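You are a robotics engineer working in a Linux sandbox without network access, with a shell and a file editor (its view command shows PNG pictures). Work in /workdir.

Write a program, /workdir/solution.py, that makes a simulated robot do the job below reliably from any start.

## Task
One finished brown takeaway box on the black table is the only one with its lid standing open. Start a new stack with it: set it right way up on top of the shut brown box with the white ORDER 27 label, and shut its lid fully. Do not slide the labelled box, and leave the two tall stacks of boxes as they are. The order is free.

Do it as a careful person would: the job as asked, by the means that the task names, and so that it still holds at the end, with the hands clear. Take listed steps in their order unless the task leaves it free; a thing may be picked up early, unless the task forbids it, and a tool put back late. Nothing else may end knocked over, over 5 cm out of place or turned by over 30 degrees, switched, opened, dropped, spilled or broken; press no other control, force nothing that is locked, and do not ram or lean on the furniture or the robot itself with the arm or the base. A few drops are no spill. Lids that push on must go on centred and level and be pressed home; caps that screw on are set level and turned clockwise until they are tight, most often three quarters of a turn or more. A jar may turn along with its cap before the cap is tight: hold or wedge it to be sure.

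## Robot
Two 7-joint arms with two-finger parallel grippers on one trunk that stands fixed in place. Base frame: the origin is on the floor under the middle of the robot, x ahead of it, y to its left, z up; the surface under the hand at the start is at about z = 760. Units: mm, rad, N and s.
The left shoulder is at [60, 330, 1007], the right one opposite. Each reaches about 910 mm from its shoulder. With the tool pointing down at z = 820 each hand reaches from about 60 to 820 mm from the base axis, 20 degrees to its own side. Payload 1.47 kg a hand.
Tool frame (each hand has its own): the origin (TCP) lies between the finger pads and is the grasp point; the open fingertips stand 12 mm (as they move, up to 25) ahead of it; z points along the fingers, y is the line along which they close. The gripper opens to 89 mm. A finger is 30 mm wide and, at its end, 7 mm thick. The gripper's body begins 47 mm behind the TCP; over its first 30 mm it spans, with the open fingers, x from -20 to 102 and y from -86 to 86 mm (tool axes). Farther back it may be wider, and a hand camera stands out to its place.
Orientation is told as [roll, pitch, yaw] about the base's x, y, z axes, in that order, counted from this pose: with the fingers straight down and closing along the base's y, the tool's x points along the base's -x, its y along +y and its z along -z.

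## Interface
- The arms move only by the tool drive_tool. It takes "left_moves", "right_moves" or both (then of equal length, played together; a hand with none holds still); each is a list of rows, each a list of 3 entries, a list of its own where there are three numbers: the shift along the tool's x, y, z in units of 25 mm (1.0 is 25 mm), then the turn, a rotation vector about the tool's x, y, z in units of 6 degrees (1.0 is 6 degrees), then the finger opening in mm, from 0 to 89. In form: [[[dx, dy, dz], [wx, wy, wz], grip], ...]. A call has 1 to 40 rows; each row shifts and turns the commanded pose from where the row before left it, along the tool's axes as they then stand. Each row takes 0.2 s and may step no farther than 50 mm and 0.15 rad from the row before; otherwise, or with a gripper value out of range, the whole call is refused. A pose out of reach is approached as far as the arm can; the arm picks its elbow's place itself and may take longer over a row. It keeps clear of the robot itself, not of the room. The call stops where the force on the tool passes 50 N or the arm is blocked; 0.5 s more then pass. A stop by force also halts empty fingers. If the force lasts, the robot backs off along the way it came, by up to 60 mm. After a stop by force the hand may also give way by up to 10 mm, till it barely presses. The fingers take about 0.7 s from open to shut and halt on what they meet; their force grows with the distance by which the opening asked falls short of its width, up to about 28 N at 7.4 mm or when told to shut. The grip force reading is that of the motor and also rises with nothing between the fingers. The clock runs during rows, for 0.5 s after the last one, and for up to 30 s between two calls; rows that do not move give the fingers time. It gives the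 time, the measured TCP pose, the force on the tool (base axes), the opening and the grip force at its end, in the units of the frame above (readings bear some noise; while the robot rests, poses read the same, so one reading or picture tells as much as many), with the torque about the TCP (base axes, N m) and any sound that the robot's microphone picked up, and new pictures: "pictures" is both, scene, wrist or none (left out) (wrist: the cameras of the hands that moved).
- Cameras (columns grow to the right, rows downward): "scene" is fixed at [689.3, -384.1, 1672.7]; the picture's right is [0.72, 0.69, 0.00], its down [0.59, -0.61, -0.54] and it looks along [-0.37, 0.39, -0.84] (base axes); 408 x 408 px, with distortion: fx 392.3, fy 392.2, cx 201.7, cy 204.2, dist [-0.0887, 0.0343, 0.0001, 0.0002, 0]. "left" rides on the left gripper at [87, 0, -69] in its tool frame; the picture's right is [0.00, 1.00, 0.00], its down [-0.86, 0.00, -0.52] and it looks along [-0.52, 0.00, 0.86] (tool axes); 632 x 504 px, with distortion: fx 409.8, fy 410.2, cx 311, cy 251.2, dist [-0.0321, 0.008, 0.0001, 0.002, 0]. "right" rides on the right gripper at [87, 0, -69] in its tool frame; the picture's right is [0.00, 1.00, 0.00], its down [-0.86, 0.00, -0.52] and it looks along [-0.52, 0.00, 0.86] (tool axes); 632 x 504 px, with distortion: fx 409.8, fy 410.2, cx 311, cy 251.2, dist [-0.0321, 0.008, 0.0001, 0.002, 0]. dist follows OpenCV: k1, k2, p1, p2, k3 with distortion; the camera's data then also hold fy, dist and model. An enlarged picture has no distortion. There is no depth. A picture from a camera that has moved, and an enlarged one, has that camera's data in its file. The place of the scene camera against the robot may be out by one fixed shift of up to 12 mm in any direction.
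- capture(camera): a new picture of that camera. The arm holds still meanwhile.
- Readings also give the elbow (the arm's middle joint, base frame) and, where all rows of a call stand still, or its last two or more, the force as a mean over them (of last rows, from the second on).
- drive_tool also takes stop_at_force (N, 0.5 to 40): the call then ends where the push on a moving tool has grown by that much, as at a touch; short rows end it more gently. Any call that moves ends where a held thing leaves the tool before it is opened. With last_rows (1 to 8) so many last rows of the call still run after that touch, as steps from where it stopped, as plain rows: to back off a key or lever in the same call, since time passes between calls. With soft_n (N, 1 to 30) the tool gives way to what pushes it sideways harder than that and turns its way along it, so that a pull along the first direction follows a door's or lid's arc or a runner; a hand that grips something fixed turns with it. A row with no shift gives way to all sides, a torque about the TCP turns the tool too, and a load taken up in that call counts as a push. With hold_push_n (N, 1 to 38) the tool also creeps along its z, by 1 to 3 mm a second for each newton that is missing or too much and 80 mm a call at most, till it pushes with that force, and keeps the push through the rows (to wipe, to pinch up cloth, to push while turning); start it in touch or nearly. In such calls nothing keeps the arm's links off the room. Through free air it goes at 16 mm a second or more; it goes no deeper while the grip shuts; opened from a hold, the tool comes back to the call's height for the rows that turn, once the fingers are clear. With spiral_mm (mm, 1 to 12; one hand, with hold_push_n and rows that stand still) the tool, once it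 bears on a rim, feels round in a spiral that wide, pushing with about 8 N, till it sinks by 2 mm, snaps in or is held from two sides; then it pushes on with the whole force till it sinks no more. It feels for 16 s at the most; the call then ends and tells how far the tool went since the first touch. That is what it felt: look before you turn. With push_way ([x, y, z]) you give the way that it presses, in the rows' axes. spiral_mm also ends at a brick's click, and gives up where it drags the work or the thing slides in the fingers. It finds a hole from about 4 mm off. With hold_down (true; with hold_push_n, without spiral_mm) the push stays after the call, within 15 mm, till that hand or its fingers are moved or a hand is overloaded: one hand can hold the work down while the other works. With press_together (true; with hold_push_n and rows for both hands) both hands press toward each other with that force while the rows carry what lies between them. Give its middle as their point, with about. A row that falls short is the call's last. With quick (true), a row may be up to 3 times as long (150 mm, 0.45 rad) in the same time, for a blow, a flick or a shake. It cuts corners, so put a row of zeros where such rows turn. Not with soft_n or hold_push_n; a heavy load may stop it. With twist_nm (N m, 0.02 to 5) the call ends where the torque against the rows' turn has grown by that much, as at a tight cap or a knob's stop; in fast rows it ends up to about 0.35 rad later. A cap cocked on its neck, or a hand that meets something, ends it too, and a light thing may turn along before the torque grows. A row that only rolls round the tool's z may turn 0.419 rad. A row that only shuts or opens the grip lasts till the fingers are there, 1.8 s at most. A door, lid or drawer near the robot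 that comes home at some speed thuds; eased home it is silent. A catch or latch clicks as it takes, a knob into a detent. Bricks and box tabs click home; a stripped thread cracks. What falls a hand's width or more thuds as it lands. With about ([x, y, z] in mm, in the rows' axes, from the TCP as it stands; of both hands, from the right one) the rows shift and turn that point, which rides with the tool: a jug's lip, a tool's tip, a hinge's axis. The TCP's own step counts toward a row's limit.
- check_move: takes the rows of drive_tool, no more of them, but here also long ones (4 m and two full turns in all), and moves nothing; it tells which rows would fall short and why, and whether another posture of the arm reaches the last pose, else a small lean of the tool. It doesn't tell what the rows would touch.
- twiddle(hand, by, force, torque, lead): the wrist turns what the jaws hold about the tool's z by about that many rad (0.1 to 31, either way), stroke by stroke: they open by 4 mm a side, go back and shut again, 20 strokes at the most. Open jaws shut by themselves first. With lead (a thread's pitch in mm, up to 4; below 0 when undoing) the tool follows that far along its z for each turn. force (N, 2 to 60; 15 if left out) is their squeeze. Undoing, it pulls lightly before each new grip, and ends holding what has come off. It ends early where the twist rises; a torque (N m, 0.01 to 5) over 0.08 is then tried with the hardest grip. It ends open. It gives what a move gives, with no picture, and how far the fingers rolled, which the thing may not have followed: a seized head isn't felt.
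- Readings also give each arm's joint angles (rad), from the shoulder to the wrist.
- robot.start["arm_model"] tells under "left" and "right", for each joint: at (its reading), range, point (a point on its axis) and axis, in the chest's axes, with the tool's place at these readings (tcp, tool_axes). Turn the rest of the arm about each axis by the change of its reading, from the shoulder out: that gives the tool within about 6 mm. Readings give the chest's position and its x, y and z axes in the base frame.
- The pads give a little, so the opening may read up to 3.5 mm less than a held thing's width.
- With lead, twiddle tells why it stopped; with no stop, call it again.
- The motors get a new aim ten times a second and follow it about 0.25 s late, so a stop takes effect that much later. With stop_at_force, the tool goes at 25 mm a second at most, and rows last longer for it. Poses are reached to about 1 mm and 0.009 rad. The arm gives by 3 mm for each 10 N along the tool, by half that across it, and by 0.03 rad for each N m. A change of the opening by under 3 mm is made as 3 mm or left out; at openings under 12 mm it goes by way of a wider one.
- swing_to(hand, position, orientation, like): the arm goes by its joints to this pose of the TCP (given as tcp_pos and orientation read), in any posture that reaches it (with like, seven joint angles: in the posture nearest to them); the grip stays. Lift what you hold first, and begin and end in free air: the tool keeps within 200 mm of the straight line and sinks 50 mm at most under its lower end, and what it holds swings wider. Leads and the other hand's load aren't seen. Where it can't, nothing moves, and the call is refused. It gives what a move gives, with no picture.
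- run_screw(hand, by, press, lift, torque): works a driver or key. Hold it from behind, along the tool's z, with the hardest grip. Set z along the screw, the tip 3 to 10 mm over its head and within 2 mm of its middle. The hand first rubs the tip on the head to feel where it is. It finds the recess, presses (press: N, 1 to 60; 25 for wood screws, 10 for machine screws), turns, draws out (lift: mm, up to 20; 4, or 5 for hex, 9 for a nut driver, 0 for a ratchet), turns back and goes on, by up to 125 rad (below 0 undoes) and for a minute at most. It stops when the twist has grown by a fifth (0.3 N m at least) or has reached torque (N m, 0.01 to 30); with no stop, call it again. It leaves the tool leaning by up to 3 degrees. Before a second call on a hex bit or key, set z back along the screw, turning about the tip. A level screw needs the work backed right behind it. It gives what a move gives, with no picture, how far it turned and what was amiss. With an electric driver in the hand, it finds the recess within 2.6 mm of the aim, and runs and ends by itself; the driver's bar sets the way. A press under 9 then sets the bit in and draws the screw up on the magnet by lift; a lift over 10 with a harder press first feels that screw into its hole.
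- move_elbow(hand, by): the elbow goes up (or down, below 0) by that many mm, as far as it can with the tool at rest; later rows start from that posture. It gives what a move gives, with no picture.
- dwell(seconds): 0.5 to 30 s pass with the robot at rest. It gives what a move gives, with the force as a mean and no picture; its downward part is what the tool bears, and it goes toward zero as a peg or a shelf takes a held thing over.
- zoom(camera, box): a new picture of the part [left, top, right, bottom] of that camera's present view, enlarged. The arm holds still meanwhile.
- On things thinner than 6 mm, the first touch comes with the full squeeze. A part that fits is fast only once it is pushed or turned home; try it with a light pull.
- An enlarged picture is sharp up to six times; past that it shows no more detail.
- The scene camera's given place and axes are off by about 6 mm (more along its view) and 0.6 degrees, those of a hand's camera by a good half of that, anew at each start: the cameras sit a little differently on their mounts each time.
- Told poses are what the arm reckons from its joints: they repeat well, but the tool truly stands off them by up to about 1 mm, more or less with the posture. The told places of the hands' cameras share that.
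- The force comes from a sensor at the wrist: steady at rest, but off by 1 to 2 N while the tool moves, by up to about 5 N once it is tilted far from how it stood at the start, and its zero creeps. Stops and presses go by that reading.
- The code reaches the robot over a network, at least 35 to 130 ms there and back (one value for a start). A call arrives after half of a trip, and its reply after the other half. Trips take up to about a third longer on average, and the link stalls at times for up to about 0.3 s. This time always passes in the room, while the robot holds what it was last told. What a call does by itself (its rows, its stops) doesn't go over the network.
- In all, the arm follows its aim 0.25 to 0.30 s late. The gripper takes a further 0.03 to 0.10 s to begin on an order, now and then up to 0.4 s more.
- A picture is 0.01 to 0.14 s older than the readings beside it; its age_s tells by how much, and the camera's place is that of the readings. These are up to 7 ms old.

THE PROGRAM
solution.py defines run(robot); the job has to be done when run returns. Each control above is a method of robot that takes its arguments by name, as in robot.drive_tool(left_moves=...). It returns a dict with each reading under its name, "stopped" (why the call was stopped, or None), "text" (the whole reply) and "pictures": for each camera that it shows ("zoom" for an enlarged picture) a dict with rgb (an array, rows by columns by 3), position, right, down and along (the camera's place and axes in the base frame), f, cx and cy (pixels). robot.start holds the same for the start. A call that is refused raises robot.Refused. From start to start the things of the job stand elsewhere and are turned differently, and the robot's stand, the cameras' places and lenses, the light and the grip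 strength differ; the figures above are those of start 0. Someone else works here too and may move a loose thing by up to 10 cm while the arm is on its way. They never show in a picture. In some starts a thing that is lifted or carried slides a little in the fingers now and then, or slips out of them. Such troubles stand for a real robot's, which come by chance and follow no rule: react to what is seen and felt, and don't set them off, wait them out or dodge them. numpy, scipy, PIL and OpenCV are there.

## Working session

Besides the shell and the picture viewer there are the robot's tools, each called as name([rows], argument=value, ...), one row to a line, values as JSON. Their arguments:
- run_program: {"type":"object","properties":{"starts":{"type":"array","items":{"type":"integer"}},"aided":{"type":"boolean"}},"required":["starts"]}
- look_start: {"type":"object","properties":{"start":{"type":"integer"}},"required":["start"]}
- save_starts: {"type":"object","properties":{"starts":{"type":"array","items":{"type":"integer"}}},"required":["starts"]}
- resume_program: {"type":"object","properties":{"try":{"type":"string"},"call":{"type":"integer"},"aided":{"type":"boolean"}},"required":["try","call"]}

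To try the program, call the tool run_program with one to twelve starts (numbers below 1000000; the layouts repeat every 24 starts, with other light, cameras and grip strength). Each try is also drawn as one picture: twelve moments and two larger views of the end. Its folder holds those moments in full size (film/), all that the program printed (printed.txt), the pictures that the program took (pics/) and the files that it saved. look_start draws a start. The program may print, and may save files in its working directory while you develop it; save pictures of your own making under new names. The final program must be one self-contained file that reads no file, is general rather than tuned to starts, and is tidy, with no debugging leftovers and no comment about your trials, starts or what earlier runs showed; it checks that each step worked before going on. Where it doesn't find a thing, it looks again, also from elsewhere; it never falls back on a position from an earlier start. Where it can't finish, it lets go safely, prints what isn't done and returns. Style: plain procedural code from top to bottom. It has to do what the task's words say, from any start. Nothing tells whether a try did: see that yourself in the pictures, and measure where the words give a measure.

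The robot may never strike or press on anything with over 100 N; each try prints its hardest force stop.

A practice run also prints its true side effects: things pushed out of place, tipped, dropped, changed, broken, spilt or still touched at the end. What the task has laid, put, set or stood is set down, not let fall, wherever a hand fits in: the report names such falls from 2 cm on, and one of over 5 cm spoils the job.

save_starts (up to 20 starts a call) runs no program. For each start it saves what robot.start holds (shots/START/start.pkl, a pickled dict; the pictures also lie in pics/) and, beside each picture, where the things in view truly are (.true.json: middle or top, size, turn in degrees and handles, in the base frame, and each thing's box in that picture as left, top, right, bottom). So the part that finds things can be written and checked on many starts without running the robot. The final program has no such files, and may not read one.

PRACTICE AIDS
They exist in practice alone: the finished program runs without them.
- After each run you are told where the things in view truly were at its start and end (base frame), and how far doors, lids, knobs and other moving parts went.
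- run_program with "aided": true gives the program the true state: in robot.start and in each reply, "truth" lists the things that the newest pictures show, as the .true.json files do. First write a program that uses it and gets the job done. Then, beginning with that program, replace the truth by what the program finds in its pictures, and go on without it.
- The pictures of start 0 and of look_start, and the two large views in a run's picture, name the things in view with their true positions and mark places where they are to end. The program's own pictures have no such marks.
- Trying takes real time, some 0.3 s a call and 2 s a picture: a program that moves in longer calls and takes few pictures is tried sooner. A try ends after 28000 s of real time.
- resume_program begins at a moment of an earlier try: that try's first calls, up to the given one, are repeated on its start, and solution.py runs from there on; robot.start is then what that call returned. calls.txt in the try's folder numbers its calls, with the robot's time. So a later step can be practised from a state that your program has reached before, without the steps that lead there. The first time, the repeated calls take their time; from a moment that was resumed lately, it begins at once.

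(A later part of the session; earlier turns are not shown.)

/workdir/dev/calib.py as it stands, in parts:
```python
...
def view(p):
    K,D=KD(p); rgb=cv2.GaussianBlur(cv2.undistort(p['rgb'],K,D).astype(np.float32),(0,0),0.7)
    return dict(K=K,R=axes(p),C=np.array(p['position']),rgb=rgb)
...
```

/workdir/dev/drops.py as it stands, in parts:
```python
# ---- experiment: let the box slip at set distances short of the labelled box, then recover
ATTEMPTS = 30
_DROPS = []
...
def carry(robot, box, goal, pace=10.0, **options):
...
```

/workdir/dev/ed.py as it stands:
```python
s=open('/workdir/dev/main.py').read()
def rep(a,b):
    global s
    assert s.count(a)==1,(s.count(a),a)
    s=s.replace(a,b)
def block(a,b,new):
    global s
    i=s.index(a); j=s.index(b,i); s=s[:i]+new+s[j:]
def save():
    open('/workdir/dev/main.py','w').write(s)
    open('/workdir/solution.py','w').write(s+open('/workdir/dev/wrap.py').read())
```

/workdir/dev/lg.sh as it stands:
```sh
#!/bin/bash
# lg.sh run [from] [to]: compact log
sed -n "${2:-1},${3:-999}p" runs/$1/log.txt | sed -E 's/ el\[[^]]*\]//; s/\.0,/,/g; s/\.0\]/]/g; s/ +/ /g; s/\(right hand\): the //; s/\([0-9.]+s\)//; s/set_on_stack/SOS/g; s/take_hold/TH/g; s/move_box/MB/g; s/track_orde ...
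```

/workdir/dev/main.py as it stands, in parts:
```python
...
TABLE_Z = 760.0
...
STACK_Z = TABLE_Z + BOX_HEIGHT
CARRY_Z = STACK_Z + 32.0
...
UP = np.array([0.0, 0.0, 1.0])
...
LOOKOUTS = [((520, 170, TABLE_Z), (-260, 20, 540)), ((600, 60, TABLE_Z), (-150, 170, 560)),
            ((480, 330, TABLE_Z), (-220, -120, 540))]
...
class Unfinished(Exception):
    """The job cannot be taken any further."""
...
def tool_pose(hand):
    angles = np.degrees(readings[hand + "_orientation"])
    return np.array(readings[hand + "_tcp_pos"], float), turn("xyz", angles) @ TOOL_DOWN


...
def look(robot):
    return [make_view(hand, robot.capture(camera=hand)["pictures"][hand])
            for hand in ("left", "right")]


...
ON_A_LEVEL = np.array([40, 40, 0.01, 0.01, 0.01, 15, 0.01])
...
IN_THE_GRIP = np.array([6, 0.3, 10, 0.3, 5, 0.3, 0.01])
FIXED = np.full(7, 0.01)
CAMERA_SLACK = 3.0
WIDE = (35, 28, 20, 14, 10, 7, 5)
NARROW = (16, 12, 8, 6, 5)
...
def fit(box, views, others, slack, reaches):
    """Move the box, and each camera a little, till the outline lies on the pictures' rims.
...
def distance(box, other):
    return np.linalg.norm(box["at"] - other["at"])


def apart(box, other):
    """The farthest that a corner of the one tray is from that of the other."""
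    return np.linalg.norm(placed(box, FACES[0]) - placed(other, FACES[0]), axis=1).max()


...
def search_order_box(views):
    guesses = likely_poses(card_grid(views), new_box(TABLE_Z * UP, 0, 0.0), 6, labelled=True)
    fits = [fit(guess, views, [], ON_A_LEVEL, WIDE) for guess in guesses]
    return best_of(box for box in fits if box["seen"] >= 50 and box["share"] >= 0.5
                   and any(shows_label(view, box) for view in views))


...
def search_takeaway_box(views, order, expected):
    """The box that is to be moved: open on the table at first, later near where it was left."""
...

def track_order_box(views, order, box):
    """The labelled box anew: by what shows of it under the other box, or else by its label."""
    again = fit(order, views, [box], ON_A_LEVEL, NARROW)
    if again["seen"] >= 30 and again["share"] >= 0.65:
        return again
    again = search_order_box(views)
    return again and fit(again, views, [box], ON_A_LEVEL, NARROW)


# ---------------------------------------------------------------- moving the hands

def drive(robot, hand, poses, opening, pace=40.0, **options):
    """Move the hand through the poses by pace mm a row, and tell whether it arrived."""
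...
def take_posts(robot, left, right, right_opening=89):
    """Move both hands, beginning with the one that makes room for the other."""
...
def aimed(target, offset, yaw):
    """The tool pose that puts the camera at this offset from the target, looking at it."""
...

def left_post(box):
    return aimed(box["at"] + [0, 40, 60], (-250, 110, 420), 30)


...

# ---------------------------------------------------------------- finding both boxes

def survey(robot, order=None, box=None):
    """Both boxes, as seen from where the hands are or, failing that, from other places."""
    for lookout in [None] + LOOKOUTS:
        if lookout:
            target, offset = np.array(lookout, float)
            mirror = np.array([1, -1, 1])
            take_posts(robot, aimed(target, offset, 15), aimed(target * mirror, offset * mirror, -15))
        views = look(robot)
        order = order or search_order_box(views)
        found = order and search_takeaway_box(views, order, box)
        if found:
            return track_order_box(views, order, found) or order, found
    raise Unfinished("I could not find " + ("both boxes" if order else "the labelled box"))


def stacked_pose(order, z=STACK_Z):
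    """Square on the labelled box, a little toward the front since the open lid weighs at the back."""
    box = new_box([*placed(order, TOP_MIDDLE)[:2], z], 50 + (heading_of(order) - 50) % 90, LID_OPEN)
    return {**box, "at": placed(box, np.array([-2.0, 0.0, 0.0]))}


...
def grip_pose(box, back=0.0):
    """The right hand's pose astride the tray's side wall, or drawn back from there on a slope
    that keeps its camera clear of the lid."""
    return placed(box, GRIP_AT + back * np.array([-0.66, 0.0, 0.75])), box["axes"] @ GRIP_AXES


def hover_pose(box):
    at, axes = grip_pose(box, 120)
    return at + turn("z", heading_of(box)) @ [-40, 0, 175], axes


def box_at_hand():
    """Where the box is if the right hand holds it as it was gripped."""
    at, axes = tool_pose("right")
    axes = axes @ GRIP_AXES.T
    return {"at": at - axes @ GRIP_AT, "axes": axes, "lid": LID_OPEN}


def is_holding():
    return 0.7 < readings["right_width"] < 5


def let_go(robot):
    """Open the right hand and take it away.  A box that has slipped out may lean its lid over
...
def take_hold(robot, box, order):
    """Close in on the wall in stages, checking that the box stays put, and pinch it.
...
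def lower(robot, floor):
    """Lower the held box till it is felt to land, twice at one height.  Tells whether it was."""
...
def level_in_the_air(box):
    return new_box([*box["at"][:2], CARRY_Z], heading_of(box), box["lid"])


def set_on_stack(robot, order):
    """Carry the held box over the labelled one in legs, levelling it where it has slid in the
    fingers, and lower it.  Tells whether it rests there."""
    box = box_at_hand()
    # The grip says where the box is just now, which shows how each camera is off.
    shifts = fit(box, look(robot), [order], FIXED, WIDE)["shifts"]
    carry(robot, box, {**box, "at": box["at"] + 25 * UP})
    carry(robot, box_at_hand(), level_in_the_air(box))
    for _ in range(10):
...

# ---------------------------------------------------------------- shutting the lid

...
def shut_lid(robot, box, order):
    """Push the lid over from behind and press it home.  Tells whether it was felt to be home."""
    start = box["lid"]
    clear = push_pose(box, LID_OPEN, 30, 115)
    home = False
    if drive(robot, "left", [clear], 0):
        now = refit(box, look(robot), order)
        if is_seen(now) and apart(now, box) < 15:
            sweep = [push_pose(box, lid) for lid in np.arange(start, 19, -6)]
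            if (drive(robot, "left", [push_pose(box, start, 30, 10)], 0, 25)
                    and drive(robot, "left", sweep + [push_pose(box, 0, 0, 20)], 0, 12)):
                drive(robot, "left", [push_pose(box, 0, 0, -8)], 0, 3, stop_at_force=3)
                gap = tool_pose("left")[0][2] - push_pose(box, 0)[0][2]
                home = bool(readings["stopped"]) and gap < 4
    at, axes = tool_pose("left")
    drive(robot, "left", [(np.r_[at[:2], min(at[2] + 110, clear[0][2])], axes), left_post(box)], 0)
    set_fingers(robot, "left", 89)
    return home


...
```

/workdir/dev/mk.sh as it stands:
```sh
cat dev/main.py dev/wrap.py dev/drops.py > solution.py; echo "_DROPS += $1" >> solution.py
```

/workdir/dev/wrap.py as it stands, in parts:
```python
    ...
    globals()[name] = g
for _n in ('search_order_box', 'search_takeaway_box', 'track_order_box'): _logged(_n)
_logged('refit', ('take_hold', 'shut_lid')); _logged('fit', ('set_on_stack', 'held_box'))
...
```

```bash
cd /workdir; cat > /tmp/e.py <<'EOF'
import sys; sys.path.insert(0,'dev')
from ed import *
block('def track_order_box(', '# ---------------------------------------------------------------- moving', '''def track_order_box(views, order, box):
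    """Bring the labelled box's place up to date, by what shows of it beside the other box or else
    by its label.  Tells whether it was seen."""
    again = fit(order, views, [box], ON_A_LEVEL, NARROW)
    if again["seen"] < 30 or again["share"] < 0.65:
        again = search_order_box(views)
        again = again and fit(again, views, [box], ON_A_LEVEL, NARROW)
    order.update(again or {})
    return bool(again)


''')
block('def survey(', 'def stacked_pose', '''def survey(robot, order=None, expected=None):
    """Both boxes, as seen from where the hands are or, failing that, from other places."""
    box = None
    for lookout in [None] + LOOKOUTS:
        if lookout:
            target, offset = np.array(lookout, float)
            mirror = np.array([1, -1, 1])
            take_posts(robot, aimed(target, offset, 15), aimed(target * mirror, offset * mirror, -15))
        views = look(robot)
        order = order or search_order_box(views)
        box = (order and search_takeaway_box(views, order, expected)) or box
        if box and track_order_box(views, order, box):
            break
    if not box:
        raise Unfinished("I could not find " + ("it" if order else "the labelled box"))
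    return order, box


''')
rep('''FIXED = np.full(7, 0.01)''','''LID_ONLY = np.array([0.01] * 6 + [10.0])''')
block('def set_on_stack(', '# ---------------------------------------------------------------- shutting', '''def sits_well(box):
    """Whether the box is seen in the right hand, and has slid no more than a little in it."""
    slide = np.linalg.norm(grip_pose(box)[0] - tool_pose("right")[0])
    return box["seen"] >= 30 and box["share"] >= 0.7 and slide < 15


def set_on_stack(robot, order):
    """Carry the held box over the labelled one in legs, levelling it where it has slid in the
    fingers, and lower it.  Tells whether it rests there."""
    box = box_at_hand()
    # The grip says where the box is just now, which shows how each camera is off.
    shifts = fit(box, look(robot), [order], LID_ONLY, WIDE)["shifts"]
    carry(robot, box, {**box, "at": box["at"] + 25 * UP})
    carry(robot, box_at_hand(), level_in_the_air(box))
    for _ in range(16):
        if not is_holding():
            break
        views = [{**view, "at": view["at"] + shift} for view, shift in zip(look(robot), shifts)]
        box = fit(box_at_hand(), views, [order], IN_THE_GRIP, WIDE)
        tracked = track_order_box(views, order, box)
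        goal = stacked_pose(order, CARRY_Z)
        way = distance(box, goal)
        if not sits_well(box) or (way < 150 and not tracked):
            break
        if apart(box, level_in_the_air(box)) > 12:
            carry(robot, box, level_in_the_air(box))
        elif apart(box, goal) > 15:
            goal["at"] = box["at"] + (goal["at"] - box["at"]) / np.ceil(way / 130)
            drive(robot, "left", [left_post(goal["at"])], 89)
            carry(robot, box, goal, stop_at_force=3)
        else:
            carry(robot, box, goal)
            if is_holding() and lower(robot, STACK_Z):
                return True
            carry(robot, box_at_hand(), level_in_the_air(box_at_hand()))
    return False


def set_down(robot, order):
    """Set the held box down where it is, or farther back if it would land on the other's edge."""
    box = box_at_hand()
    away = (box["at"] - order["at"]) * [1, 1, 0]
    way = np.linalg.norm(away)
    if 170 < way < 330:
        raised = box["at"] + 20 * UP
        carry(robot, box, {**box, "at": raised})
        carry(robot, box_at_hand(), {**box, "at": raised + away * (330 / way - 1)})
    if is_holding():
        lower(robot, TABLE_Z)


def move_box(robot, box, order):
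    """One go at setting the box on the labelled one.  Gives where the box should be now."""
    if box["lid"] < 70:
        raise Unfinished("its lid has fallen over the wall by which I carry it")
    take_posts(robot, left_post(box["at"]), hover_pose(box), 60)
    if not take_hold(robot, box, order):
        back = max(120.0, np.linalg.norm(tool_pose("right")[0] - grip_pose(box)[0]))
        drive(robot, "right", [grip_pose(box, back), hover_pose(box)], 60, 20)
        return box
    if not set_on_stack(robot, order) and is_holding():
        set_down(robot, order)
    left_at = box_at_hand()
    let_go(robot)
    drive(robot, "left", [left_post((left_at["at"] + order["at"]) / 2)], 89)
    if distance(left_at, order) < 130:
        drive(robot, "right", [right_post(order["at"])], 89)
    return left_at


''')
block('def left_post(', '# ---------------------------------------------------------------- finding', '''def left_post(place):
    return aimed((place[0], place[1] + 40, STACK_Z), (-250, 110, 420), 30)


def right_post(place):
    return aimed((place[0], place[1] + 30, STACK_Z + 60), (-250, -290, 370), -30)


''')
rep('axes), left_post(box)], 0)','axes), left_post(box["at"])], 0)')
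save()
EOF
python /tmp/e.py; sed -i "s/^for _n in ('search_order_box', 'search_takeaway_box', 'track_order_box'): _logged(_n)/for _n in ('search_order_box', 'search_takeaway_box'): _logged(_n)\n_tob = track_order_box\ndef track_order_box(v, o, b):\n    r = _tob(v, o, b); _p('  ord', r, _fb(o)); return r/" dev/wrap.py; grep -n "FIXED" dev/*.py | head
sed -i 's/ATTEMPTS = 30/ATTEMPTS = 14/' dev/drops.py
sh dev/mk.sh "[(283,10,0),(222,0,0),(205,0,0),(185,0,0),(120,0,0)]"
```

```text
dev/t4.py:19:                lp=P[last]; V0=views_of(lp); B0,_=true_boxes(lp[1][4]); shifts=fit(B0,V0,[O],FIXED,WIDE)['shifts']; V=views_of(pair)
```

run_program(starts=[0,10], aided=true)

```text
start 0: the program ran to its end; ended at 311 s after 250 calls; force stops 0; side effects: none; picture: runs/016_start0/film.png
truly, at the start (base frame, mm): takeaway box middle [470.0, -131.0, 789.0], turned 90.0 degrees; box lid middle [470.0, 50.0, 874.0], turned to 98.0 degrees (shut 0.0, open 98.0)
truly, at the end (base frame, mm): takeaway box middle [453.0, 243.0, 853.0], turned 89.0 degrees; box lid middle [453.0, 239.0, 872.0], turned to -0.0 degrees (shut 0.0, open 98.0); box lid middle [452.0, 242.0, 808.0], turned to -0.0 degrees (shut 0.0, open 98.0); box lid middle [405.0, 800.0, 1065.0], turned to -0.0 degrees (shut 0.0, open 98.0)
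truly, parts that move: box lid turns from 0 (shut) to 98 (open) degrees: 98 at the start, 98 to 98 on the way, 98 at the end; tray right corner tab turns from 90 (shut) to 0 (open) degrees: -0.1 at the start, -0.1 to -0.1 on the way, -0.1 at the end; tray right corner tab turns from 90 (shut) to 0 (open) degrees: -0 at the start, -0 to -0 on the way, -0 at the end; tray right corner tab turns from 90 (shut) to 0 (open) degrees: -0 at the start, -0 to -0 on the way, -0 at the end; tray right corner tab turns from 90 (shut) to 0 (open) degrees: -0 at the start, -0 to -0 on the way, -0 at the end; tray right corner tab turns from 90 (shut) to 0 (open) degrees: 0.3 at the start, 0.3 to 0.3 on the way, 0.3 at the end; tray right corner tab turns from 90 (shut) to 0 (open) degrees: -0 at the start, -0 to -0 on the way, -0 at the end; tray right corner tab turns from 90 (shut) to 0 (open) degrees: 0.3 at the start, 0.3 to 0.3 on the way, 0.3 at the end
Done: the box stands on the labelled box with its lid shut.

start 10: the program ran to its end; ended at 309 s after 249 calls; force stops 0; side effects: none; picture: runs/016_start10/film.png
truly, at the start (base frame, mm): takeaway box middle [570.0, -81.0, 789.0], turned 90.0 degrees; box lid middle [570.0, 100.0, 874.0], turned to 98.0 degrees (shut 0.0, open 98.0)
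truly, at the end (base frame, mm): takeaway box middle [553.0, 295.0, 853.0], turned 89.0 degrees; box lid middle [553.0, 291.0, 872.0], turned to -0.0 degrees (shut 0.0, open 98.0); box lid middle [553.0, 295.0, 808.0], turned to -0.0 degrees (shut 0.0, open 98.0); box lid middle [505.0, 850.0, 1065.0], turned to -0.0 degrees (shut 0.0, open 98.0); box lid middle [511.0, 865.0, 1130.0], turned to -0.0 degrees (shut 0.0, open 98.0)
truly, parts that move: box lid turns from 0 (shut) to 98 (open) degrees: 98 at the start, 98 to 98 on the way, 98 at the end; box lid turns from 0 (shut) to 98 (open) degrees: 98 at the start, 98 to 98 on the way, 98 at the end; box lid turns from 0 (shut) to 98 (open) degrees: -0 at the start, -0 to -0 on the way, -0 at the end; tray right corner tab turns from 90 (shut) to 0 (open) degrees: -0.1 at the start, -0.1 to -0.1 on the way, -0.1 at the end; tray right corner tab turns from 90 (shut) to 0 (open) degrees: -0 at the start, -0 to -0 on the way, -0 at the end; tray right corner tab turns from 90 (shut) to 0 (open) degrees: -0 at the start, -0 to -0 on the way, -0 at the end; tray right corner tab turns from 90 (shut) to 0 (open) degrees: -0 at the start, -0 to -0 on the way, -0 at the end; tray right corner tab turns from 90 (shut) to 0 (open) degrees: 0.3 at the start, 0.3 to 0.3 on the way, 0.3 at the end
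Done: the box stands on the labelled box with its lid shut.
```

```bash
cd /workdir; sed -i 's/FIXED/LID_ONLY/' dev/t4.py; bash dev/lg.sh 016_start10 1 900 | grep -v "refit<TH\|r TH<MB\|take_posts\|let_go\|l MB\|l SOS\|set_fingers\|  ord\| ord True" | sed -n 8,80p | cut -c1-125
```

```text
=== DROP 283 10 0
 #25 r carry<SOS t25 [453. 59. 896.] w11.9 F[0.4, 0.1, 0.1] 
 fell || T [559, -23, 789] 90.0 tilt 0 lid 98.0 ord [550. 283.] [[559, 140, 1002]]
SEARCH<survey: [557.1 -24. 789. ] h89.8 t0.0 l98.0 n245 s0.99  || T [559, -23, 789] 90.0 tilt 0 lid 98.0 ord [550. 283.]
fit<SOS: [557.9 -24.8 788.6] h89.7 t0.4 l97.7 n129 s0.98  || T [558, -23, 789] 90.0 tilt 0 lid 98.0 ord [550. 283.]
 #50 r carry<carry t52 [452. 28. 824.] w2.0 F[0.2, 0.2, -1] 
 #51 r carry<carry t54 [452. 28. 896.] w2.0 F[0.3, -0.1, -1.1] 
fit<SOS: [557.5 -24.9 884.4] h89.7 t0.6 l98.0 n95 s1.00  || T [558, -23, 885] 90.0 tilt 1 lid 98.0 ord [550. 283.]
search_order_box<ord: None  || T [558, -23, 885] 90.0 tilt 1 lid 98.0 ord [550. 283.]
 ord False [550.9 282.5 789. ] h-89.8 t0.0 l0.0 n80 s1.00
 #55 r carry<carry t58 [444. 83. 895.] w2.0 F[0.4, -0.1, -0.8] 
=== DROP 222 0 0
 #56 r carry<SOS t60 [444. 124. 896.] w11.9 F[0.3, 0, 0] 
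 fell || T [549, 55, 820] 90.0 tilt 16 lid 98.0 ord [551. 283.] [[550, 152, 1070]]
 #58 r carry<carry t63 [450. 130. 896.] w2.0 F[1, 0.2, 1.2] 1 TOUCH
fit<SOS: [555.9 78.2 885. ] h90.2 t1.2 l98.0 n2 s0.08  || T [556, 61, 821] 90.0 tilt 16 lid 98.0 ord [552. 285.]
 #61 r carry<carry t65 [449. 129. 915.] w2.0 F[0.4, 0.1, -1.3] 
 #62 r carry<carry t68 [451. 5. 915.] w2.0 F[0.2, 0.4, -0.9] 
 #63 r lower<set_down t74 [452. 5. 844.] w2.0 F[0.3, -0.1, -0.1] 26 TOUCH
 #64 r lower<set_down t75 [452. 5. 844.] w2.0 F[0.4, -0.1, 0] 2 TOUCH
SEARCH<survey: [559.5 -71.4 789. ] h91.9 t0.0 l98.0 n300 s0.99  || T [561, -71, 789] 92.0 tilt 0 lid 98.0 ord [552. 285.]
fit<SOS: [561.2 -72. 788.7] h92.3 t0.1 l98.2 n150 s0.99  || T [561, -70, 789] 92.0 tilt 0 lid 98.0 ord [552. 285.]
 #88 r carry<carry t99 [453. -24. 824.] w2.0 F[0.5, 0, -1.1] 
 #89 r carry<carry t101 [453. -24. 896.] w2.0 F[0.6, -0.1, -1.1] 
fit<SOS: [561.1 -71. 884.7] h92.3 t0.1 l98.0 n112 s0.97  || T [561, -69, 886] 92.0 tilt 0 lid 98.0 ord [552. 285.]
search_order_box<ord: None  || T [561, -69, 886] 92.0 tilt 0 lid 98.0 ord [552. 285.]
 ord False [552.5 283.1 789. ] h-90.0 t0.0 l0.0 n112 s1.00
 #93 r carry<carry t109 [452. 99. 896.] w2.0 F[0.4, 0.2, -0.7] 
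fit<SOS: [558.1 48. 886. ] h90.3 t0.3 l98.0 n80 s0.98  || T [558, 50, 886] 90.0 tilt 0 lid 98.0 ord [552. 285.]
 #97 r carry<carry t111 [446. 101. 896.] w2.0 F[0.3, -0.1, -1.1] 
=== DROP 205 0 0
 #98 r carry<SOS t113 [444. 142. 896.] w11.9 F[0.5, -0.1, -0.2] 
 fell || T [550, 70, 822] 90.0 tilt 17 lid 98.0 ord [552. 285.] [[551, 163, 1073]]
 #100 r carry<carry t116 [446. 144. 896.] w2.0 F[0.2, -0.2, 0.5] 2 TOUCH
fit<SOS: [551. 66.8 878.3] h89.7 t9.2 l98.0 n11 s0.18  || T [551, 72, 822] 89.0 tilt 17 lid 98.0 ord [552. 286.]
 #103 r carry<carry t117 [445. 144. 916.] w2.0 F[0.2, -0.3, -1.1] 
 #104 r carry<carry t121 [445. 8. 916.] w2.0 F[0.1, -0.2, -1.2] 
 #105 r lower<set_down t127 [444. 9. 839.] w2.0 F[0.3, 0.1, 0.1] 28 TOUCH
 #106 r lower<set_down t128 [444. 9. 839.] w2.0 F[0.2, 0.2, 0] 2 TOUCH
SEARCH<survey: [548.9 -75.1 789. ] h90.2 t0.0 l98.0 n297 s0.99  || T [551, -74, 789] 90.0 tilt 0 lid 98.0 ord [552. 286.]
fit<SOS: [550.6 -75.8 789.4] h90.1 t0.0 l98.2 n148 s0.99  || T [551, -74, 789] 90.0 tilt 0 lid 98.0 ord [552. 286.]
 #130 r carry<carry t153 [444. -24. 825.] w2.0 F[0.1, 0.1, -0.9] 
 #131 r carry<carry t155 [445. -24. 896.] w2.0 F[0.2, 0.2, -0.9] 
fit<SOS: [551.3 -75.6 884.2] h90.1 t0.3 l98.0 n111 s0.99  || T [552, -74, 885] 90.0 tilt 0 lid 98.0 ord [552. 286.]
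search_order_box<ord: None  || T [552, -74, 885] 90.0 tilt 0 lid 98.0 ord [552. 286.]
 ord False [552.5 284.5 789. ] h-90.1 t0.0 l0.0 n112 s1.00
 #135 r carry<carry t163 [446. 98. 896.] w2.0 F[0.1, -0.1, -1.1] 
fit<SOS: [551.5 45.7 884.7] h89.6 t0.4 l98.0 n82 s0.99  || T [551, 47, 885] 90.0 tilt 0 lid 98.0 ord [552. 286.]
 #139 r carry<carry t166 [446. 123. 896.] w2.0 F[0.6, 0, -1] 
=== DROP 185 0 0
 #140 r carry<SOS t167 [445. 163. 896.] w11.9 F[0.2, 0, -0.1] 
 fell || T [552, 90, 825] 90.0 tilt 19 lid 98.0 ord [552. 287.] [[551, 176, 1079]]
 #142 r carry<carry t170 [446. 169. 896.] w2.0 F[-0.1, -0.3, -0.2] 2 TOUCH
fit<SOS: [552.2 87.6 885.2] h90.3 t19.0 l98.0 n28 s0.68  || T [553, 96, 825] 90.0 tilt 19 lid 98.0 ord [553. 291.]
 #145 r carry<carry t172 [446. 168. 916.] w2.0 F[0.4, 0.2, -1.3] 
 #146 r carry<carry t176 [444. 13. 915.] w2.0 F[0.5, 0.1, -0.9] 
 #147 r lower<set_down t182 [444. 13. 833.] w2.0 F[0.5, 0.2, 0.1] 30 TOUCH
 #148 r lower<set_down t183 [444. 13. 833.] w2.0 F[0.3, 0.1, 0.2] 2 TOUCH
SEARCH<survey: [549.9 -71.3 789. ] h90.7 t0.0 l98.0 n264 s0.99  || T [552, -70, 789] 91.0 tilt 0 lid 98.0 ord [553. 291.]
fit<SOS: [551. -71.9 789. ] h90.7 t0.1 l98.1 n151 s0.99  || T [551, -70, 789] 91.0 tilt 0 lid 98.0 ord [553. 291.]
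 #172 r carry<carry t208 [445. -22. 825.] w2.0 F[0.3, 0.1, -1.2] 
 #173 r carry<carry t210 [444. -21. 897.] w2.0 F[0.2, 0.1, -1] 
fit<SOS: [550.7 -70.9 885.1] h90.7 t0.1 l98.0 n110 s0.97  || T [551, -69, 886] 91.0 tilt 0 lid 98.0 ord [553. 291.]
search_order_box<ord: None  || T [551, -69, 886] 91.0 tilt 0 lid 98.0 ord [553. 291.]
 ord False [553.8 289.6 789. ] h-90.3 t0.0 l0.0 n111 s1.00
 #177 r carry<carry t219 [446. 102. 897.] w2.0 F[0.2, 0, -0.9] 
fit<SOS: [551.2 50.2 885.8] h89.6 t0.4 l98.0 n82 s1.00  || T [552, 51, 886] 90.0 tilt 0 lid 98.0 ord [553. 291.]
 #181 r carry<carry t223 [447. 192. 897.] w2.0 F[0.4, -0.2, -1.2] 
=== DROP 120 0 0
 #182 r carry<SOS t225 [447. 232. 898.] w11.9 F[-0.1, 0.1, 0] 
 fell || T [553, 165, 853] 90.0 tilt 0 lid 98.0 ord [553. 291.] [[553, 328, 1066]]
 #184 r carry<carry t227 [448. 224. 898.] w2.0 F[0.3, 0.1, 0.6] 
fit<SOS: [553.2 158.1 858.7] h89.6 t0.7 l98.0 n79 s0.98  || T [553, 156, 853] 90.0 tilt 0 lid 98.0 ord [553. 291.]
```

```bash
cd /workdir; cat > /tmp/e.py <<'EOF'
import sys; sys.path.insert(0,'dev')
from ed import *
rep('''    return box["seen"] >= 30 and box["share"] >= 0.7 and slide < 15
''','''    return (box["seen"] >= 30 and box["share"] >= 0.7
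            and slide < 15 and apart(box, box_at_hand()) < 40)
''')
rep('''            carry(robot, box, level_in_the_air(box))
        elif''','''            carry(robot, box, level_in_the_air(box), stop_at_force=3)
        elif''')
save()
EOF
python /tmp/e.py
cat > dev/sm.py <<'EOF'
import sys,glob,re,os
for d in sorted(glob.glob('/workdir/runs/%s_start*'%sys.argv[1]), key=lambda s:int(s.split('start')[-1])):
    if not os.path.exists(d+'/log.txt'): print(d,'no log'); continue
    L=open(d+'/log.txt').read().split('\n')
    c=lambda p:sum(p in l for l in L)
    ords=[re.search(r'ord \[\s*(-?\d+)\.\s+(-?\d+)\.',l) for l in L]; ords=[(int(m[1]),int(m[2])) for m in ords if m]
    mv=max((abs(a-ords[0][0])+abs(b-ords[0][1]) for a,b in ords),default=None)
    fits=[re.search(r' n(\d+) s([\d.]+)',l) for l in L if l.startswith('fit<')]
    print(d.split('/')[-1],'searches',c('search_takeaway_box<'),'grips',c('set_fingers<take_hold'),'left tool',c('left the too'),'setdown',c('lower<set_down')>0,'lookout',c('take_posts<survey')//2,'lid',c('set_fingers<shut_lid'),'carry stops',sum('carry<' in l and 'stopped' not in l and 'force on' in l for l in L),'order moved',mv,'min n/s',min(int(m[1]) for m in fits) if fits else None,min(float(m[2]) for m in fits) if fits else None)
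EOF
```

```text
(no output)
```

run_program(starts=[1,3,4,5,6,7,8,9,11,13,14,16], aided=true)

```text
start 1: the program ran to its end; ended at 81 s after 55 calls; force stops 0; side effects: none; picture: runs/017_start1/film.png
truly, at the start (base frame, mm): takeaway box middle [570.0, -181.0, 789.0], turned 90.0 degrees; box lid middle [570.0, 0.0, 874.0], turned to 98.0 degrees (shut 0.0, open 98.0); box lid middle [550.0, 184.0, 808.0], turned to -0.0 degrees (shut 0.0, open 98.0)
truly, at the end (base frame, mm): takeaway box middle [549.0, 183.0, 853.0], turned 89.0 degrees; box lid middle [549.0, 179.0, 872.0], turned to -0.0 degrees (shut 0.0, open 98.0); box lid middle [550.0, 184.0, 808.0], turned to -0.0 degrees (shut 0.0, open 98.0)
truly, parts that move: box lid turns from 0 (shut) to 98 (open) degrees: 98 at the start, 98 to 98 on the way, 98 at the end; box lid turns from 0 (shut) to 98 (open) degrees: -0 at the start, -0 to -0 on the way, -0 at the end; box lid turns from 0 (shut) to 98 (open) degrees: 98 at the start, 98 to 98 on the way, 98 at the end; tray right corner tab turns from 90 (shut) to 0 (open) degrees: -0.1 at the start, -0.1 to -0.1 on the way, -0.1 at the end; tray right corner tab turns from 90 (shut) to 0 (open) degrees: -0 at the start, -0 to -0 on the way, -0 at the end; tray right corner tab turns from 90 (shut) to 0 (open) degrees: -0 at the start, -0 to -0 on the way, -0 at the end; tray right corner tab turns from 90 (shut) to 0 (open) degrees: 0.3 at the start, 0.3 to 0.3 on the way, 0.3 at the end; tray right corner tab turns from 90 (shut) to 0 (open) degrees: -0 at the start, -0 to -0 on the way, -0 at the end
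Done: the box stands on the labelled box with its lid shut.

start 3: the program ran to its end; ended at 110 s after 84 calls; force stops 0; side effects: none; picture: runs/017_start3/film.png
truly, at the start (base frame, mm): takeaway box middle [570.0, -131.0, 789.0], turned 90.0 degrees; order box middle [550.0, 230.0, 789.0], turned -90.0 degrees; box lid middle [570.0, 50.0, 874.0], turned to 98.0 degrees (shut 0.0, open 98.0)
truly, at the end (base frame, mm): takeaway box middle [550.0, 235.0, 853.0], turned 89.0 degrees; box lid middle [550.0, 231.0, 872.0], turned to -0.0 degrees (shut 0.0, open 98.0); box lid middle [550.0, 234.0, 808.0], turned to -0.0 degrees (shut 0.0, open 98.0)
truly, parts that move: box lid turns from 0 (shut) to 98 (open) degrees: 98 at the start, 98 to 98 on the way, 98 at the end; box lid turns from 0 (shut) to 98 (open) degrees: 98 at the start, 98 to 98 on the way, 98 at the end; box lid turns from 0 (shut) to 98 (open) degrees: -0 at the start, -0 to -0 on the way, -0 at the end; tray right corner tab turns from 90 (shut) to 0 (open) degrees: -0.1 at the start, -0.1 to -0.1 on the way, -0.1 at the end; tray right corner tab turns from 90 (shut) to 0 (open) degrees: -0 at the start, -0 to -0 on the way, -0 at the end; tray right corner tab turns from 90 (shut) to 0 (open) degrees: -0 at the start, -0 to -0 on the way, -0 at the end; tray right corner tab turns from 90 (shut) to 0 (open) degrees: 0.3 at the start, 0.3 to 0.3 on the way, 0.3 at the end; tray right corner tab turns from 90 (shut) to 0 (open) degrees: -0 at the start, -0 to -0 on the way, -0 at the end
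Done: the box stands on the labelled box with its lid shut.

start 4: the program ran to its end; ended at 78 s after 55 calls; force stops 0; side effects: none; picture: runs/017_start4/film.png
truly, at the start (base frame, mm): takeaway box middle [520.0, -181.0, 789.0], turned 90.0 degrees; box lid middle [520.0, 0.0, 874.0], turned to 98.0 degrees (shut 0.0, open 98.0); box lid middle [500.0, 184.0, 808.0], turned to -0.0 degrees (shut 0.0, open 98.0); kitchen roll pack middle [847.0, 203.0, 1060.0], turned -91.0 degrees; purple toilet roll pack middle [881.0, -16.0, 1045.0], turned -89.0 degrees
truly, at the end (base frame, mm): takeaway box middle [498.0, 183.0, 853.0], turned 89.0 degrees; box lid middle [498.0, 179.0, 872.0], turned to -0.0 degrees (shut 0.0, open 98.0); box lid middle [500.0, 184.0, 808.0], turned to -0.0 degrees (shut 0.0, open 98.0)
truly, parts that move: box lid turns from 0 (shut) to 98 (open) degrees: 98 at the start, 98 to 98 on the way, 98 at the end; box lid turns from 0 (shut) to 98 (open) degrees: -0 at the start, -0 to -0 on the way, -0 at the end; box lid turns from 0 (shut) to 98 (open) degrees: 98 at the start, 98 to 98 on the way, 98 at the end; tray right corner tab turns from 90 (shut) to 0 (open) degrees: -0.1 at the start, -0.1 to -0.1 on the way, -0.1 at the end; tray right corner tab turns from 90 (shut) to 0 (open) degrees: -0 at the start, -0 to -0 on the way, -0 at the end; tray right corner tab turns from 90 (shut) to 0 (open) degrees: -0 at the start, -0 to -0 on the way, -0 at the end; tray right corner tab turns from 90 (shut) to 0 (open) degrees: -0 at the start, -0 to -0 on the way, -0 at the end; tray right corner tab turns from 90 (shut) to 0 (open) degrees: 0.3 at the start, 0.3 to 0.3 on the way, 0.3 at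 the end
Done: the box stands on the labelled box with its lid shut.

start 5: the program ran to its end; ended at 101 s after 72 calls; force stops 0; side effects: none; picture: runs/017_start5/film.png
truly, at the start (base frame, mm): takeaway box middle [520.0, -80.0, 789.0], turned 90.0 degrees; box lid middle [520.0, 100.0, 874.0], turned to 98.0 degrees (shut 0.0, open 98.0)
truly, at the end (base frame, mm): takeaway box middle [500.0, 286.0, 853.0], turned 90.0 degrees; box lid middle [500.0, 282.0, 872.0], turned to -0.0 degrees (shut 0.0, open 98.0); box lid middle [500.0, 284.0, 808.0], turned to -0.0 degrees (shut 0.0, open 98.0)
truly, parts that move: box lid turns from 0 (shut) to 98 (open) degrees: 98 at the start, 98 to 98 on the way, 98 at the end; box lid turns from 0 (shut) to 98 (open) degrees: 98 at the start, 98 to 98 on the way, 98 at the end; box lid turns from 0 (shut) to 98 (open) degrees: -0 at the start, -0 to -0 on the way, -0 at the end; tray right corner tab turns from 90 (shut) to 0 (open) degrees: -0.1 at the start, -0.1 to -0.1 on the way, -0.1 at the end; tray right corner tab turns from 90 (shut) to 0 (open) degrees: -0 at the start, -0 to -0 on the way, -0 at the end; tray right corner tab turns from 90 (shut) to 0 (open) degrees: -0 at the start, -0 to -0 on the way, -0 at the end; tray right corner tab turns from 90 (shut) to 0 (open) degrees: -0 at the start, -0 to -0 on the way, -0 at the end; tray right corner tab turns from 90 (shut) to 0 (open) degrees: 0.3 at the start, 0.3 to 0.3 on the way, 0.3 at the end
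Done: the box stands on the labelled box with its lid shut.

start 6: the program ran to its end; ended at 79 s after 55 calls; force stops 0; side effects: none; picture: runs/017_start6/film.png
truly, at the start (base frame, mm): takeaway box middle [570.0, -131.0, 789.0], turned 90.0 degrees; order box middle [550.0, 230.0, 789.0], turned -90.0 degrees; box lid middle [570.0, 50.0, 874.0], turned to 98.0 degrees (shut 0.0, open 98.0)
truly, at the end (base frame, mm): takeaway box middle [550.0, 235.0, 853.0], turned 90.0 degrees; order box middle [550.0, 230.0, 789.0], turned -90.0 degrees; box lid middle [550.0, 231.0, 872.0], turned to -0.0 degrees (shut 0.0, open 98.0); box lid middle [550.0, 234.0, 808.0], turned to -0.0 degrees (shut 0.0, open 98.0)
truly, parts that move: box lid turns from 0 (shut) to 98 (open) degrees: 98 at the start, 98 to 98 on the way, 98 at the end; box lid turns from 0 (shut) to 98 (open) degrees: 98 at the start, 98 to 98 on the way, 98 at the end; box lid turns from 0 (shut) to 98 (open) degrees: -0 at the start, -0 to -0 on the way, -0 at the end; tray right corner tab turns from 90 (shut) to 0 (open) degrees: -0.1 at the start, -0.1 to -0.1 on the way, -0.1 at the end; tray right corner tab turns from 90 (shut) to 0 (open) degrees: -0 at the start, -0 to -0 on the way, -0 at the end; tray right corner tab turns from 90 (shut) to 0 (open) degrees: -0 at the start, -0 to -0 on the way, -0 at the end; tray right corner tab turns from 90 (shut) to 0 (open) degrees: -0 at the start, -0 to -0 on the way, -0 at the end; tray right corner tab turns from 90 (shut) to 0 (open) degrees: 0.3 at the start, 0.3 to 0.3 on the way, 0.3 at the end
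Done: the box stands on the labelled box with its lid shut.

start 7: the program ran to its end; ended at 96 s after 72 calls; force stops 0; side effects: none; picture: runs/017_start7/film.png
truly, at the start (base frame, mm): takeaway box middle [470.0, -131.0, 789.0], turned 90.0 degrees; box lid middle [470.0, 50.0, 874.0], turned to 98.0 degrees (shut 0.0, open 98.0); box lid middle [450.0, 234.0, 808.0], turned to -0.0 degrees (shut 0.0, open 98.0); sleeve of 6 oz foam cups middle [659.0, -428.0, 975.0], turned -90.0 degrees
truly, at the end (base frame, mm): takeaway box middle [450.0, 235.0, 853.0], turned 89.0 degrees; box lid middle [450.0, 231.0, 872.0], turned to -0.0 degrees (shut 0.0, open 98.0); box lid middle [450.0, 234.0, 808.0], turned to -0.0 degrees (shut 0.0, open 98.0)
truly, parts that move: box lid turns from 0 (shut) to 98 (open) degrees: 98 at the start, 98 to 98 on the way, 98 at the end; box lid turns from 0 (shut) to 98 (open) degrees: -0 at the start, -0 to -0 on the way, -0 at the end; box lid turns from 0 (shut) to 98 (open) degrees: 98 at the start, 97.9 to 98 on the way, 98 at the end; tray right corner tab turns from 90 (shut) to 0 (open) degrees: -0.1 at the start, -0.1 to -0.1 on the way, -0.1 at the end; tray right corner tab turns from 90 (shut) to 0 (open) degrees: -0 at the start, -0 to -0 on the way, -0 at the end; tray right corner tab turns from 90 (shut) to 0 (open) degrees: -0 at the start, -0 to -0 on the way, -0 at the end; tray right corner tab turns from 90 (shut) to 0 (open) degrees: -0 at the start, -0 to -0 on the way, -0 at the end; tray right corner tab turns from 90 (shut) to 0 (open) degrees: 0.3 at the start, 0.3 to 0.3 on the way, 0.3 at the end
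Done: the box stands on the labelled box with its lid shut.

start 8: the program ran to its end; ended at 92 s after 69 calls; force stops 0; side effects: none; picture: runs/017_start8/film.png
truly, at the start (base frame, mm): takeaway box middle [570.0, -131.0, 789.0], turned 90.0 degrees; box lid middle [570.0, 50.0, 874.0], turned to 98.0 degrees (shut 0.0, open 98.0)
truly, at the end (base frame, mm): takeaway box middle [550.0, 235.0, 853.0], turned 89.0 degrees; box lid middle [550.0, 231.0, 872.0], turned to -0.0 degrees (shut 0.0, open 98.0); box lid middle [550.0, 234.0, 808.0], turned to -0.0 degrees (shut 0.0, open 98.0); box lid middle [505.0, 800.0, 1065.0], turned to -0.0 degrees (shut 0.0, open 98.0)
truly, parts that move: box lid turns from 0 (shut) to 98 (open) degrees: 98 at the start, 98 to 98 on the way, 98 at the end; box lid turns from 0 (shut) to 98 (open) degrees: 98 at the start, 98 to 98 on the way, 98 at the end; box lid turns from 0 (shut) to 98 (open) degrees: -0 at the start, -0 to -0 on the way, -0 at the end; tray right corner tab turns from 90 (shut) to 0 (open) degrees: -0.1 at the start, -0.1 to -0.1 on the way, -0.1 at the end; tray right corner tab turns from 90 (shut) to 0 (open) degrees: -0 at the start, -0 to -0 on the way, -0 at the end; tray right corner tab turns from 90 (shut) to 0 (open) degrees: -0 at the start, -0 to -0 on the way, -0 at the end; tray right corner tab turns from 90 (shut) to 0 (open) degrees: 0.3 at the start, 0.3 to 0.3 on the way, 0.3 at the end; tray right corner tab turns from 90 (shut) to 0 (open) degrees: -0 at the start, -0 to -0 on the way, -0 at the end
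Done: the box stands on the labelled box with its lid shut.

start 9: the program ran to its end; ended at 80 s after 55 calls; force stops 0; side effects: none; picture: runs/017_start9/film.png
truly, at the start (base frame, mm): takeaway box middle [520.0, -81.0, 789.0], turned 90.0 degrees; box lid middle [520.0, 100.0, 874.0], turned to 98.0 degrees (shut 0.0, open 98.0); box lid middle [500.0, 284.0, 808.0], turned to -0.0 degrees (shut 0.0, open 98.0); cardboard scrap middle [431.0, -360.0, 761.0], turned -90.0 degrees
truly, at the end (base frame, mm): takeaway box middle [500.0, 284.0, 853.0], turned 89.0 degrees; box lid middle [500.0, 280.0, 872.0], turned to -0.0 degrees (shut 0.0, open 98.0); box lid middle [500.0, 284.0, 808.0], turned to -0.0 degrees (shut 0.0, open 98.0)
truly, parts that move: box lid turns from 0 (shut) to 98 (open) degrees: 98 at the start, 98 to 98 on the way, 98 at the end; box lid turns from 0 (shut) to 98 (open) degrees: -0 at the start, -0 to -0 on the way, -0 at the end; box lid turns from 0 (shut) to 98 (open) degrees: 98 at the start, 98 to 98 on the way, 98 at the end; tray right corner tab turns from 90 (shut) to 0 (open) degrees: -0.1 at the start, -0.1 to -0.1 on the way, -0.1 at the end; tray right corner tab turns from 90 (shut) to 0 (open) degrees: -0 at the start, -0 to -0 on the way, -0 at the end; tray right corner tab turns from 90 (shut) to 0 (open) degrees: -0 at the start, -0 to -0 on the way, -0 at the end; tray right corner tab turns from 90 (shut) to 0 (open) degrees: -0 at the start, -0 to -0 on the way, -0 at the end; tray right corner tab turns from 90 (shut) to 0 (open) degrees: 0.3 at the start, 0.3 to 0.3 on the way, 0.3 at the end
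Done: the box stands on the labelled box with its lid shut.

start 11: the program ran to its end; ended at 79 s after 55 calls; force stops 0; side effects: none; picture: runs/017_start11/film.png
truly, at the start (base frame, mm): takeaway box middle [520.0, -131.0, 789.0], turned 90.0 degrees; order box middle [500.0, 230.0, 789.0], turned -90.0 degrees; box lid middle [520.0, 50.0, 874.0], turned to 98.0 degrees (shut 0.0, open 98.0); box lid middle [500.0, 234.0, 808.0], turned to -0.0 degrees (shut 0.0, open 98.0)
truly, at the end (base frame, mm): takeaway box middle [500.0, 237.0, 853.0], turned 90.0 degrees; order box middle [500.0, 230.0, 789.0], turned -90.0 degrees; box lid middle [500.0, 233.0, 872.0], turned to -0.0 degrees (shut 0.0, open 98.0); box lid middle [500.0, 234.0, 808.0], turned to -0.0 degrees (shut 0.0, open 98.0)
truly, parts that move: box lid turns from 0 (shut) to 98 (open) degrees: 98 at the start, 98 to 98 on the way, 98 at the end; box lid turns from 0 (shut) to 98 (open) degrees: -0 at the start, -0 to -0 on the way, -0 at the end; box lid turns from 0 (shut) to 98 (open) degrees: 98 at the start, 98 to 98 on the way, 98 at the end; tray right corner tab turns from 90 (shut) to 0 (open) degrees: -0.1 at the start, -0.1 to -0.1 on the way, -0.1 at the end; tray right corner tab turns from 90 (shut) to 0 (open) degrees: -0 at the start, -0 to -0 on the way, -0 at the end; tray right corner tab turns from 90 (shut) to 0 (open) degrees: -0 at the start, -0 to -0 on the way, -0 at the end; tray right corner tab turns from 90 (shut) to 0 (open) degrees: -0 at the start, -0 to -0 on the way, -0 at the end; tray right corner tab turns from 90 (shut) to 0 (open) degrees: 0.3 at the start, 0.3 to 0.3 on the way, 0.3 at the end
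Done: the box stands on the labelled box with its lid shut.

start 13: the program ran to its end; ended at 127 s after 97 calls; force stops 0; side effects: none; picture: runs/017_start13/film.png
truly, at the start (base frame, mm): takeaway box middle [520.0, -81.0, 789.0], turned 90.0 degrees; box lid middle [520.0, 100.0, 874.0], turned to 98.0 degrees (shut 0.0, open 98.0); box lid middle [500.0, 284.0, 808.0], turned to -0.0 degrees (shut 0.0, open 98.0); cardboard scrap middle [431.0, -360.0, 761.0], turned -90.0 degrees; cardboard disc middle [490.0, -346.0, 761.0], turned -90.0 degrees; cardboard disc middle [506.0, -336.0, 761.0], turned -90.0 degrees; cardboard scrap middle [522.0, -332.0, 761.0], turned -90.0 degrees; sleeve of 6 oz foam cups middle [709.0, -378.0, 975.0], turned -90.0 degrees; cardboard disc middle [518.0, -350.0, 761.0], turned -90.0 degrees
truly, at the end (base frame, mm): takeaway box middle [497.0, 283.0, 853.0], turned 89.0 degrees; box lid middle [497.0, 279.0, 872.0], turned to -0.0 degrees (shut 0.0, open 98.0); box lid middle [500.0, 284.0, 808.0], turned to -0.0 degrees (shut 0.0, open 98.0)
truly, parts that move: box lid turns from 0 (shut) to 98 (open) degrees: 98 at the start, 98 to 98 on the way, 98 at the end; box lid turns from 0 (shut) to 98 (open) degrees: -0 at the start, -0 to -0 on the way, -0 at the end; box lid turns from 0 (shut) to 98 (open) degrees: 98 at the start, 98 to 98 on the way, 98 at the end; tray right corner tab turns from 90 (shut) to 0 (open) degrees: -0.1 at the start, -0.1 to -0.1 on the way, -0.1 at the end; tray right corner tab turns from 90 (shut) to 0 (open) degrees: -0 at the start, -0 to -0 on the way, -0 at the end; tray right corner tab turns from 90 (shut) to 0 (open) degrees: -0 at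 the start, -0 to -0 on the way, -0 at the end; tray right corner tab turns from 90 (shut) to 0 (open) degrees: -0 at the start, -0 to -0 on the way, -0 at the end; tray right corner tab turns from 90 (shut) to 0 (open) degrees: 0.3 at the start, 0.3 to 0.3 on the way, 0.3 at the end
Done: the box stands on the labelled box with its lid shut.

start 14: the program ran to its end; ended at 82 s after 55 calls; force stops 0; side effects: none; picture: runs/017_start14/film.png
truly, at the start (base frame, mm): takeaway box middle [470.0, -131.0, 789.0], turned 90.0 degrees; box lid middle [470.0, 50.0, 874.0], turned to 98.0 degrees (shut 0.0, open 98.0); box lid middle [450.0, 234.0, 808.0], turned to -0.0 degrees (shut 0.0, open 98.0); sleeve of 6 oz foam cups middle [659.0, -428.0, 975.0], turned -90.0 degrees
truly, at the end (base frame, mm): takeaway box middle [448.0, 231.0, 853.0], turned 89.0 degrees; box lid middle [448.0, 227.0, 872.0], turned to -0.0 degrees (shut 0.0, open 98.0); box lid middle [450.0, 234.0, 808.0], turned to -0.0 degrees (shut 0.0, open 98.0)
truly, parts that move: box lid turns from 0 (shut) to 98 (open) degrees: 98 at the start, 98 to 98 on the way, 98 at the end; box lid turns from 0 (shut) to 98 (open) degrees: -0 at the start, -0 to -0 on the way, -0 at the end; box lid turns from 0 (shut) to 98 (open) degrees: 98 at the start, 98 to 98 on the way, 98 at the end; tray right corner tab turns from 90 (shut) to 0 (open) degrees: -0.1 at the start, -0.1 to -0.1 on the way, -0.1 at the end; tray right corner tab turns from 90 (shut) to 0 (open) degrees: -0 at the start, -0 to -0 on the way, -0 at the end; tray right corner tab turns from 90 (shut) to 0 (open) degrees: -0 at the start, -0 to -0 on the way, -0 at the end; tray right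 corner tab turns from 90 (shut) to 0 (open) degrees: -0 at the start, -0 to -0 on the way, -0 at the end; tray right corner tab turns from 90 (shut) to 0 (open) degrees: 0.3 at the start, 0.3 to 0.3 on the way, 0.3 at the end
Done: the box stands on the labelled box with its lid shut.

start 16: the program ran to its end; ended at 82 s after 55 calls; force stops 0; side effects: none; picture: runs/017_start16/film.png
truly, at the start (base frame, mm): takeaway box middle [520.0, -81.0, 789.0], turned 90.0 degrees; box lid middle [520.0, 100.0, 874.0], turned to 98.0 degrees (shut 0.0, open 98.0); box lid middle [500.0, 284.0, 808.0], turned to -0.0 degrees (shut 0.0, open 98.0)
truly, at the end (base frame, mm): takeaway box middle [500.0, 287.0, 853.0], turned 90.0 degrees; box lid middle [500.0, 283.0, 872.0], turned to -0.0 degrees (shut 0.0, open 98.0); box lid middle [500.0, 284.0, 808.0], turned to -0.0 degrees (shut 0.0, open 98.0); box lid middle [455.0, 850.0, 1065.0], turned to -0.0 degrees (shut 0.0, open 98.0)
truly, parts that move: box lid turns from 0 (shut) to 98 (open) degrees: 98 at the start, 98 to 98 on the way, 98 at the end; box lid turns from 0 (shut) to 98 (open) degrees: -0 at the start, -0 to -0 on the way, -0 at the end; box lid turns from 0 (shut) to 98 (open) degrees: 98 at the start, 98 to 98 on the way, 98 at the end; tray right corner tab turns from 90 (shut) to 0 (open) degrees: -0.1 at the start, -0.1 to -0.1 on the way, -0.1 at the end; tray right corner tab turns from 90 (shut) to 0 (open) degrees: -0 at the start, -0 to -0 on the way, -0 at the end; tray right corner tab turns from 90 (shut) to 0 (open) degrees: -0 at the start, -0 to -0 on the way, -0 at the end; tray right corner tab turns from 90 (shut) to 0 (open) degrees: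 -0 at the start, -0 to -0 on the way, -0 at the end; tray right corner tab turns from 90 (shut) to 0 (open) degrees: 0.3 at the start, 0.3 to 0.3 on the way, 0.3 at the end
Done: the box stands on the labelled box with its lid shut.
```

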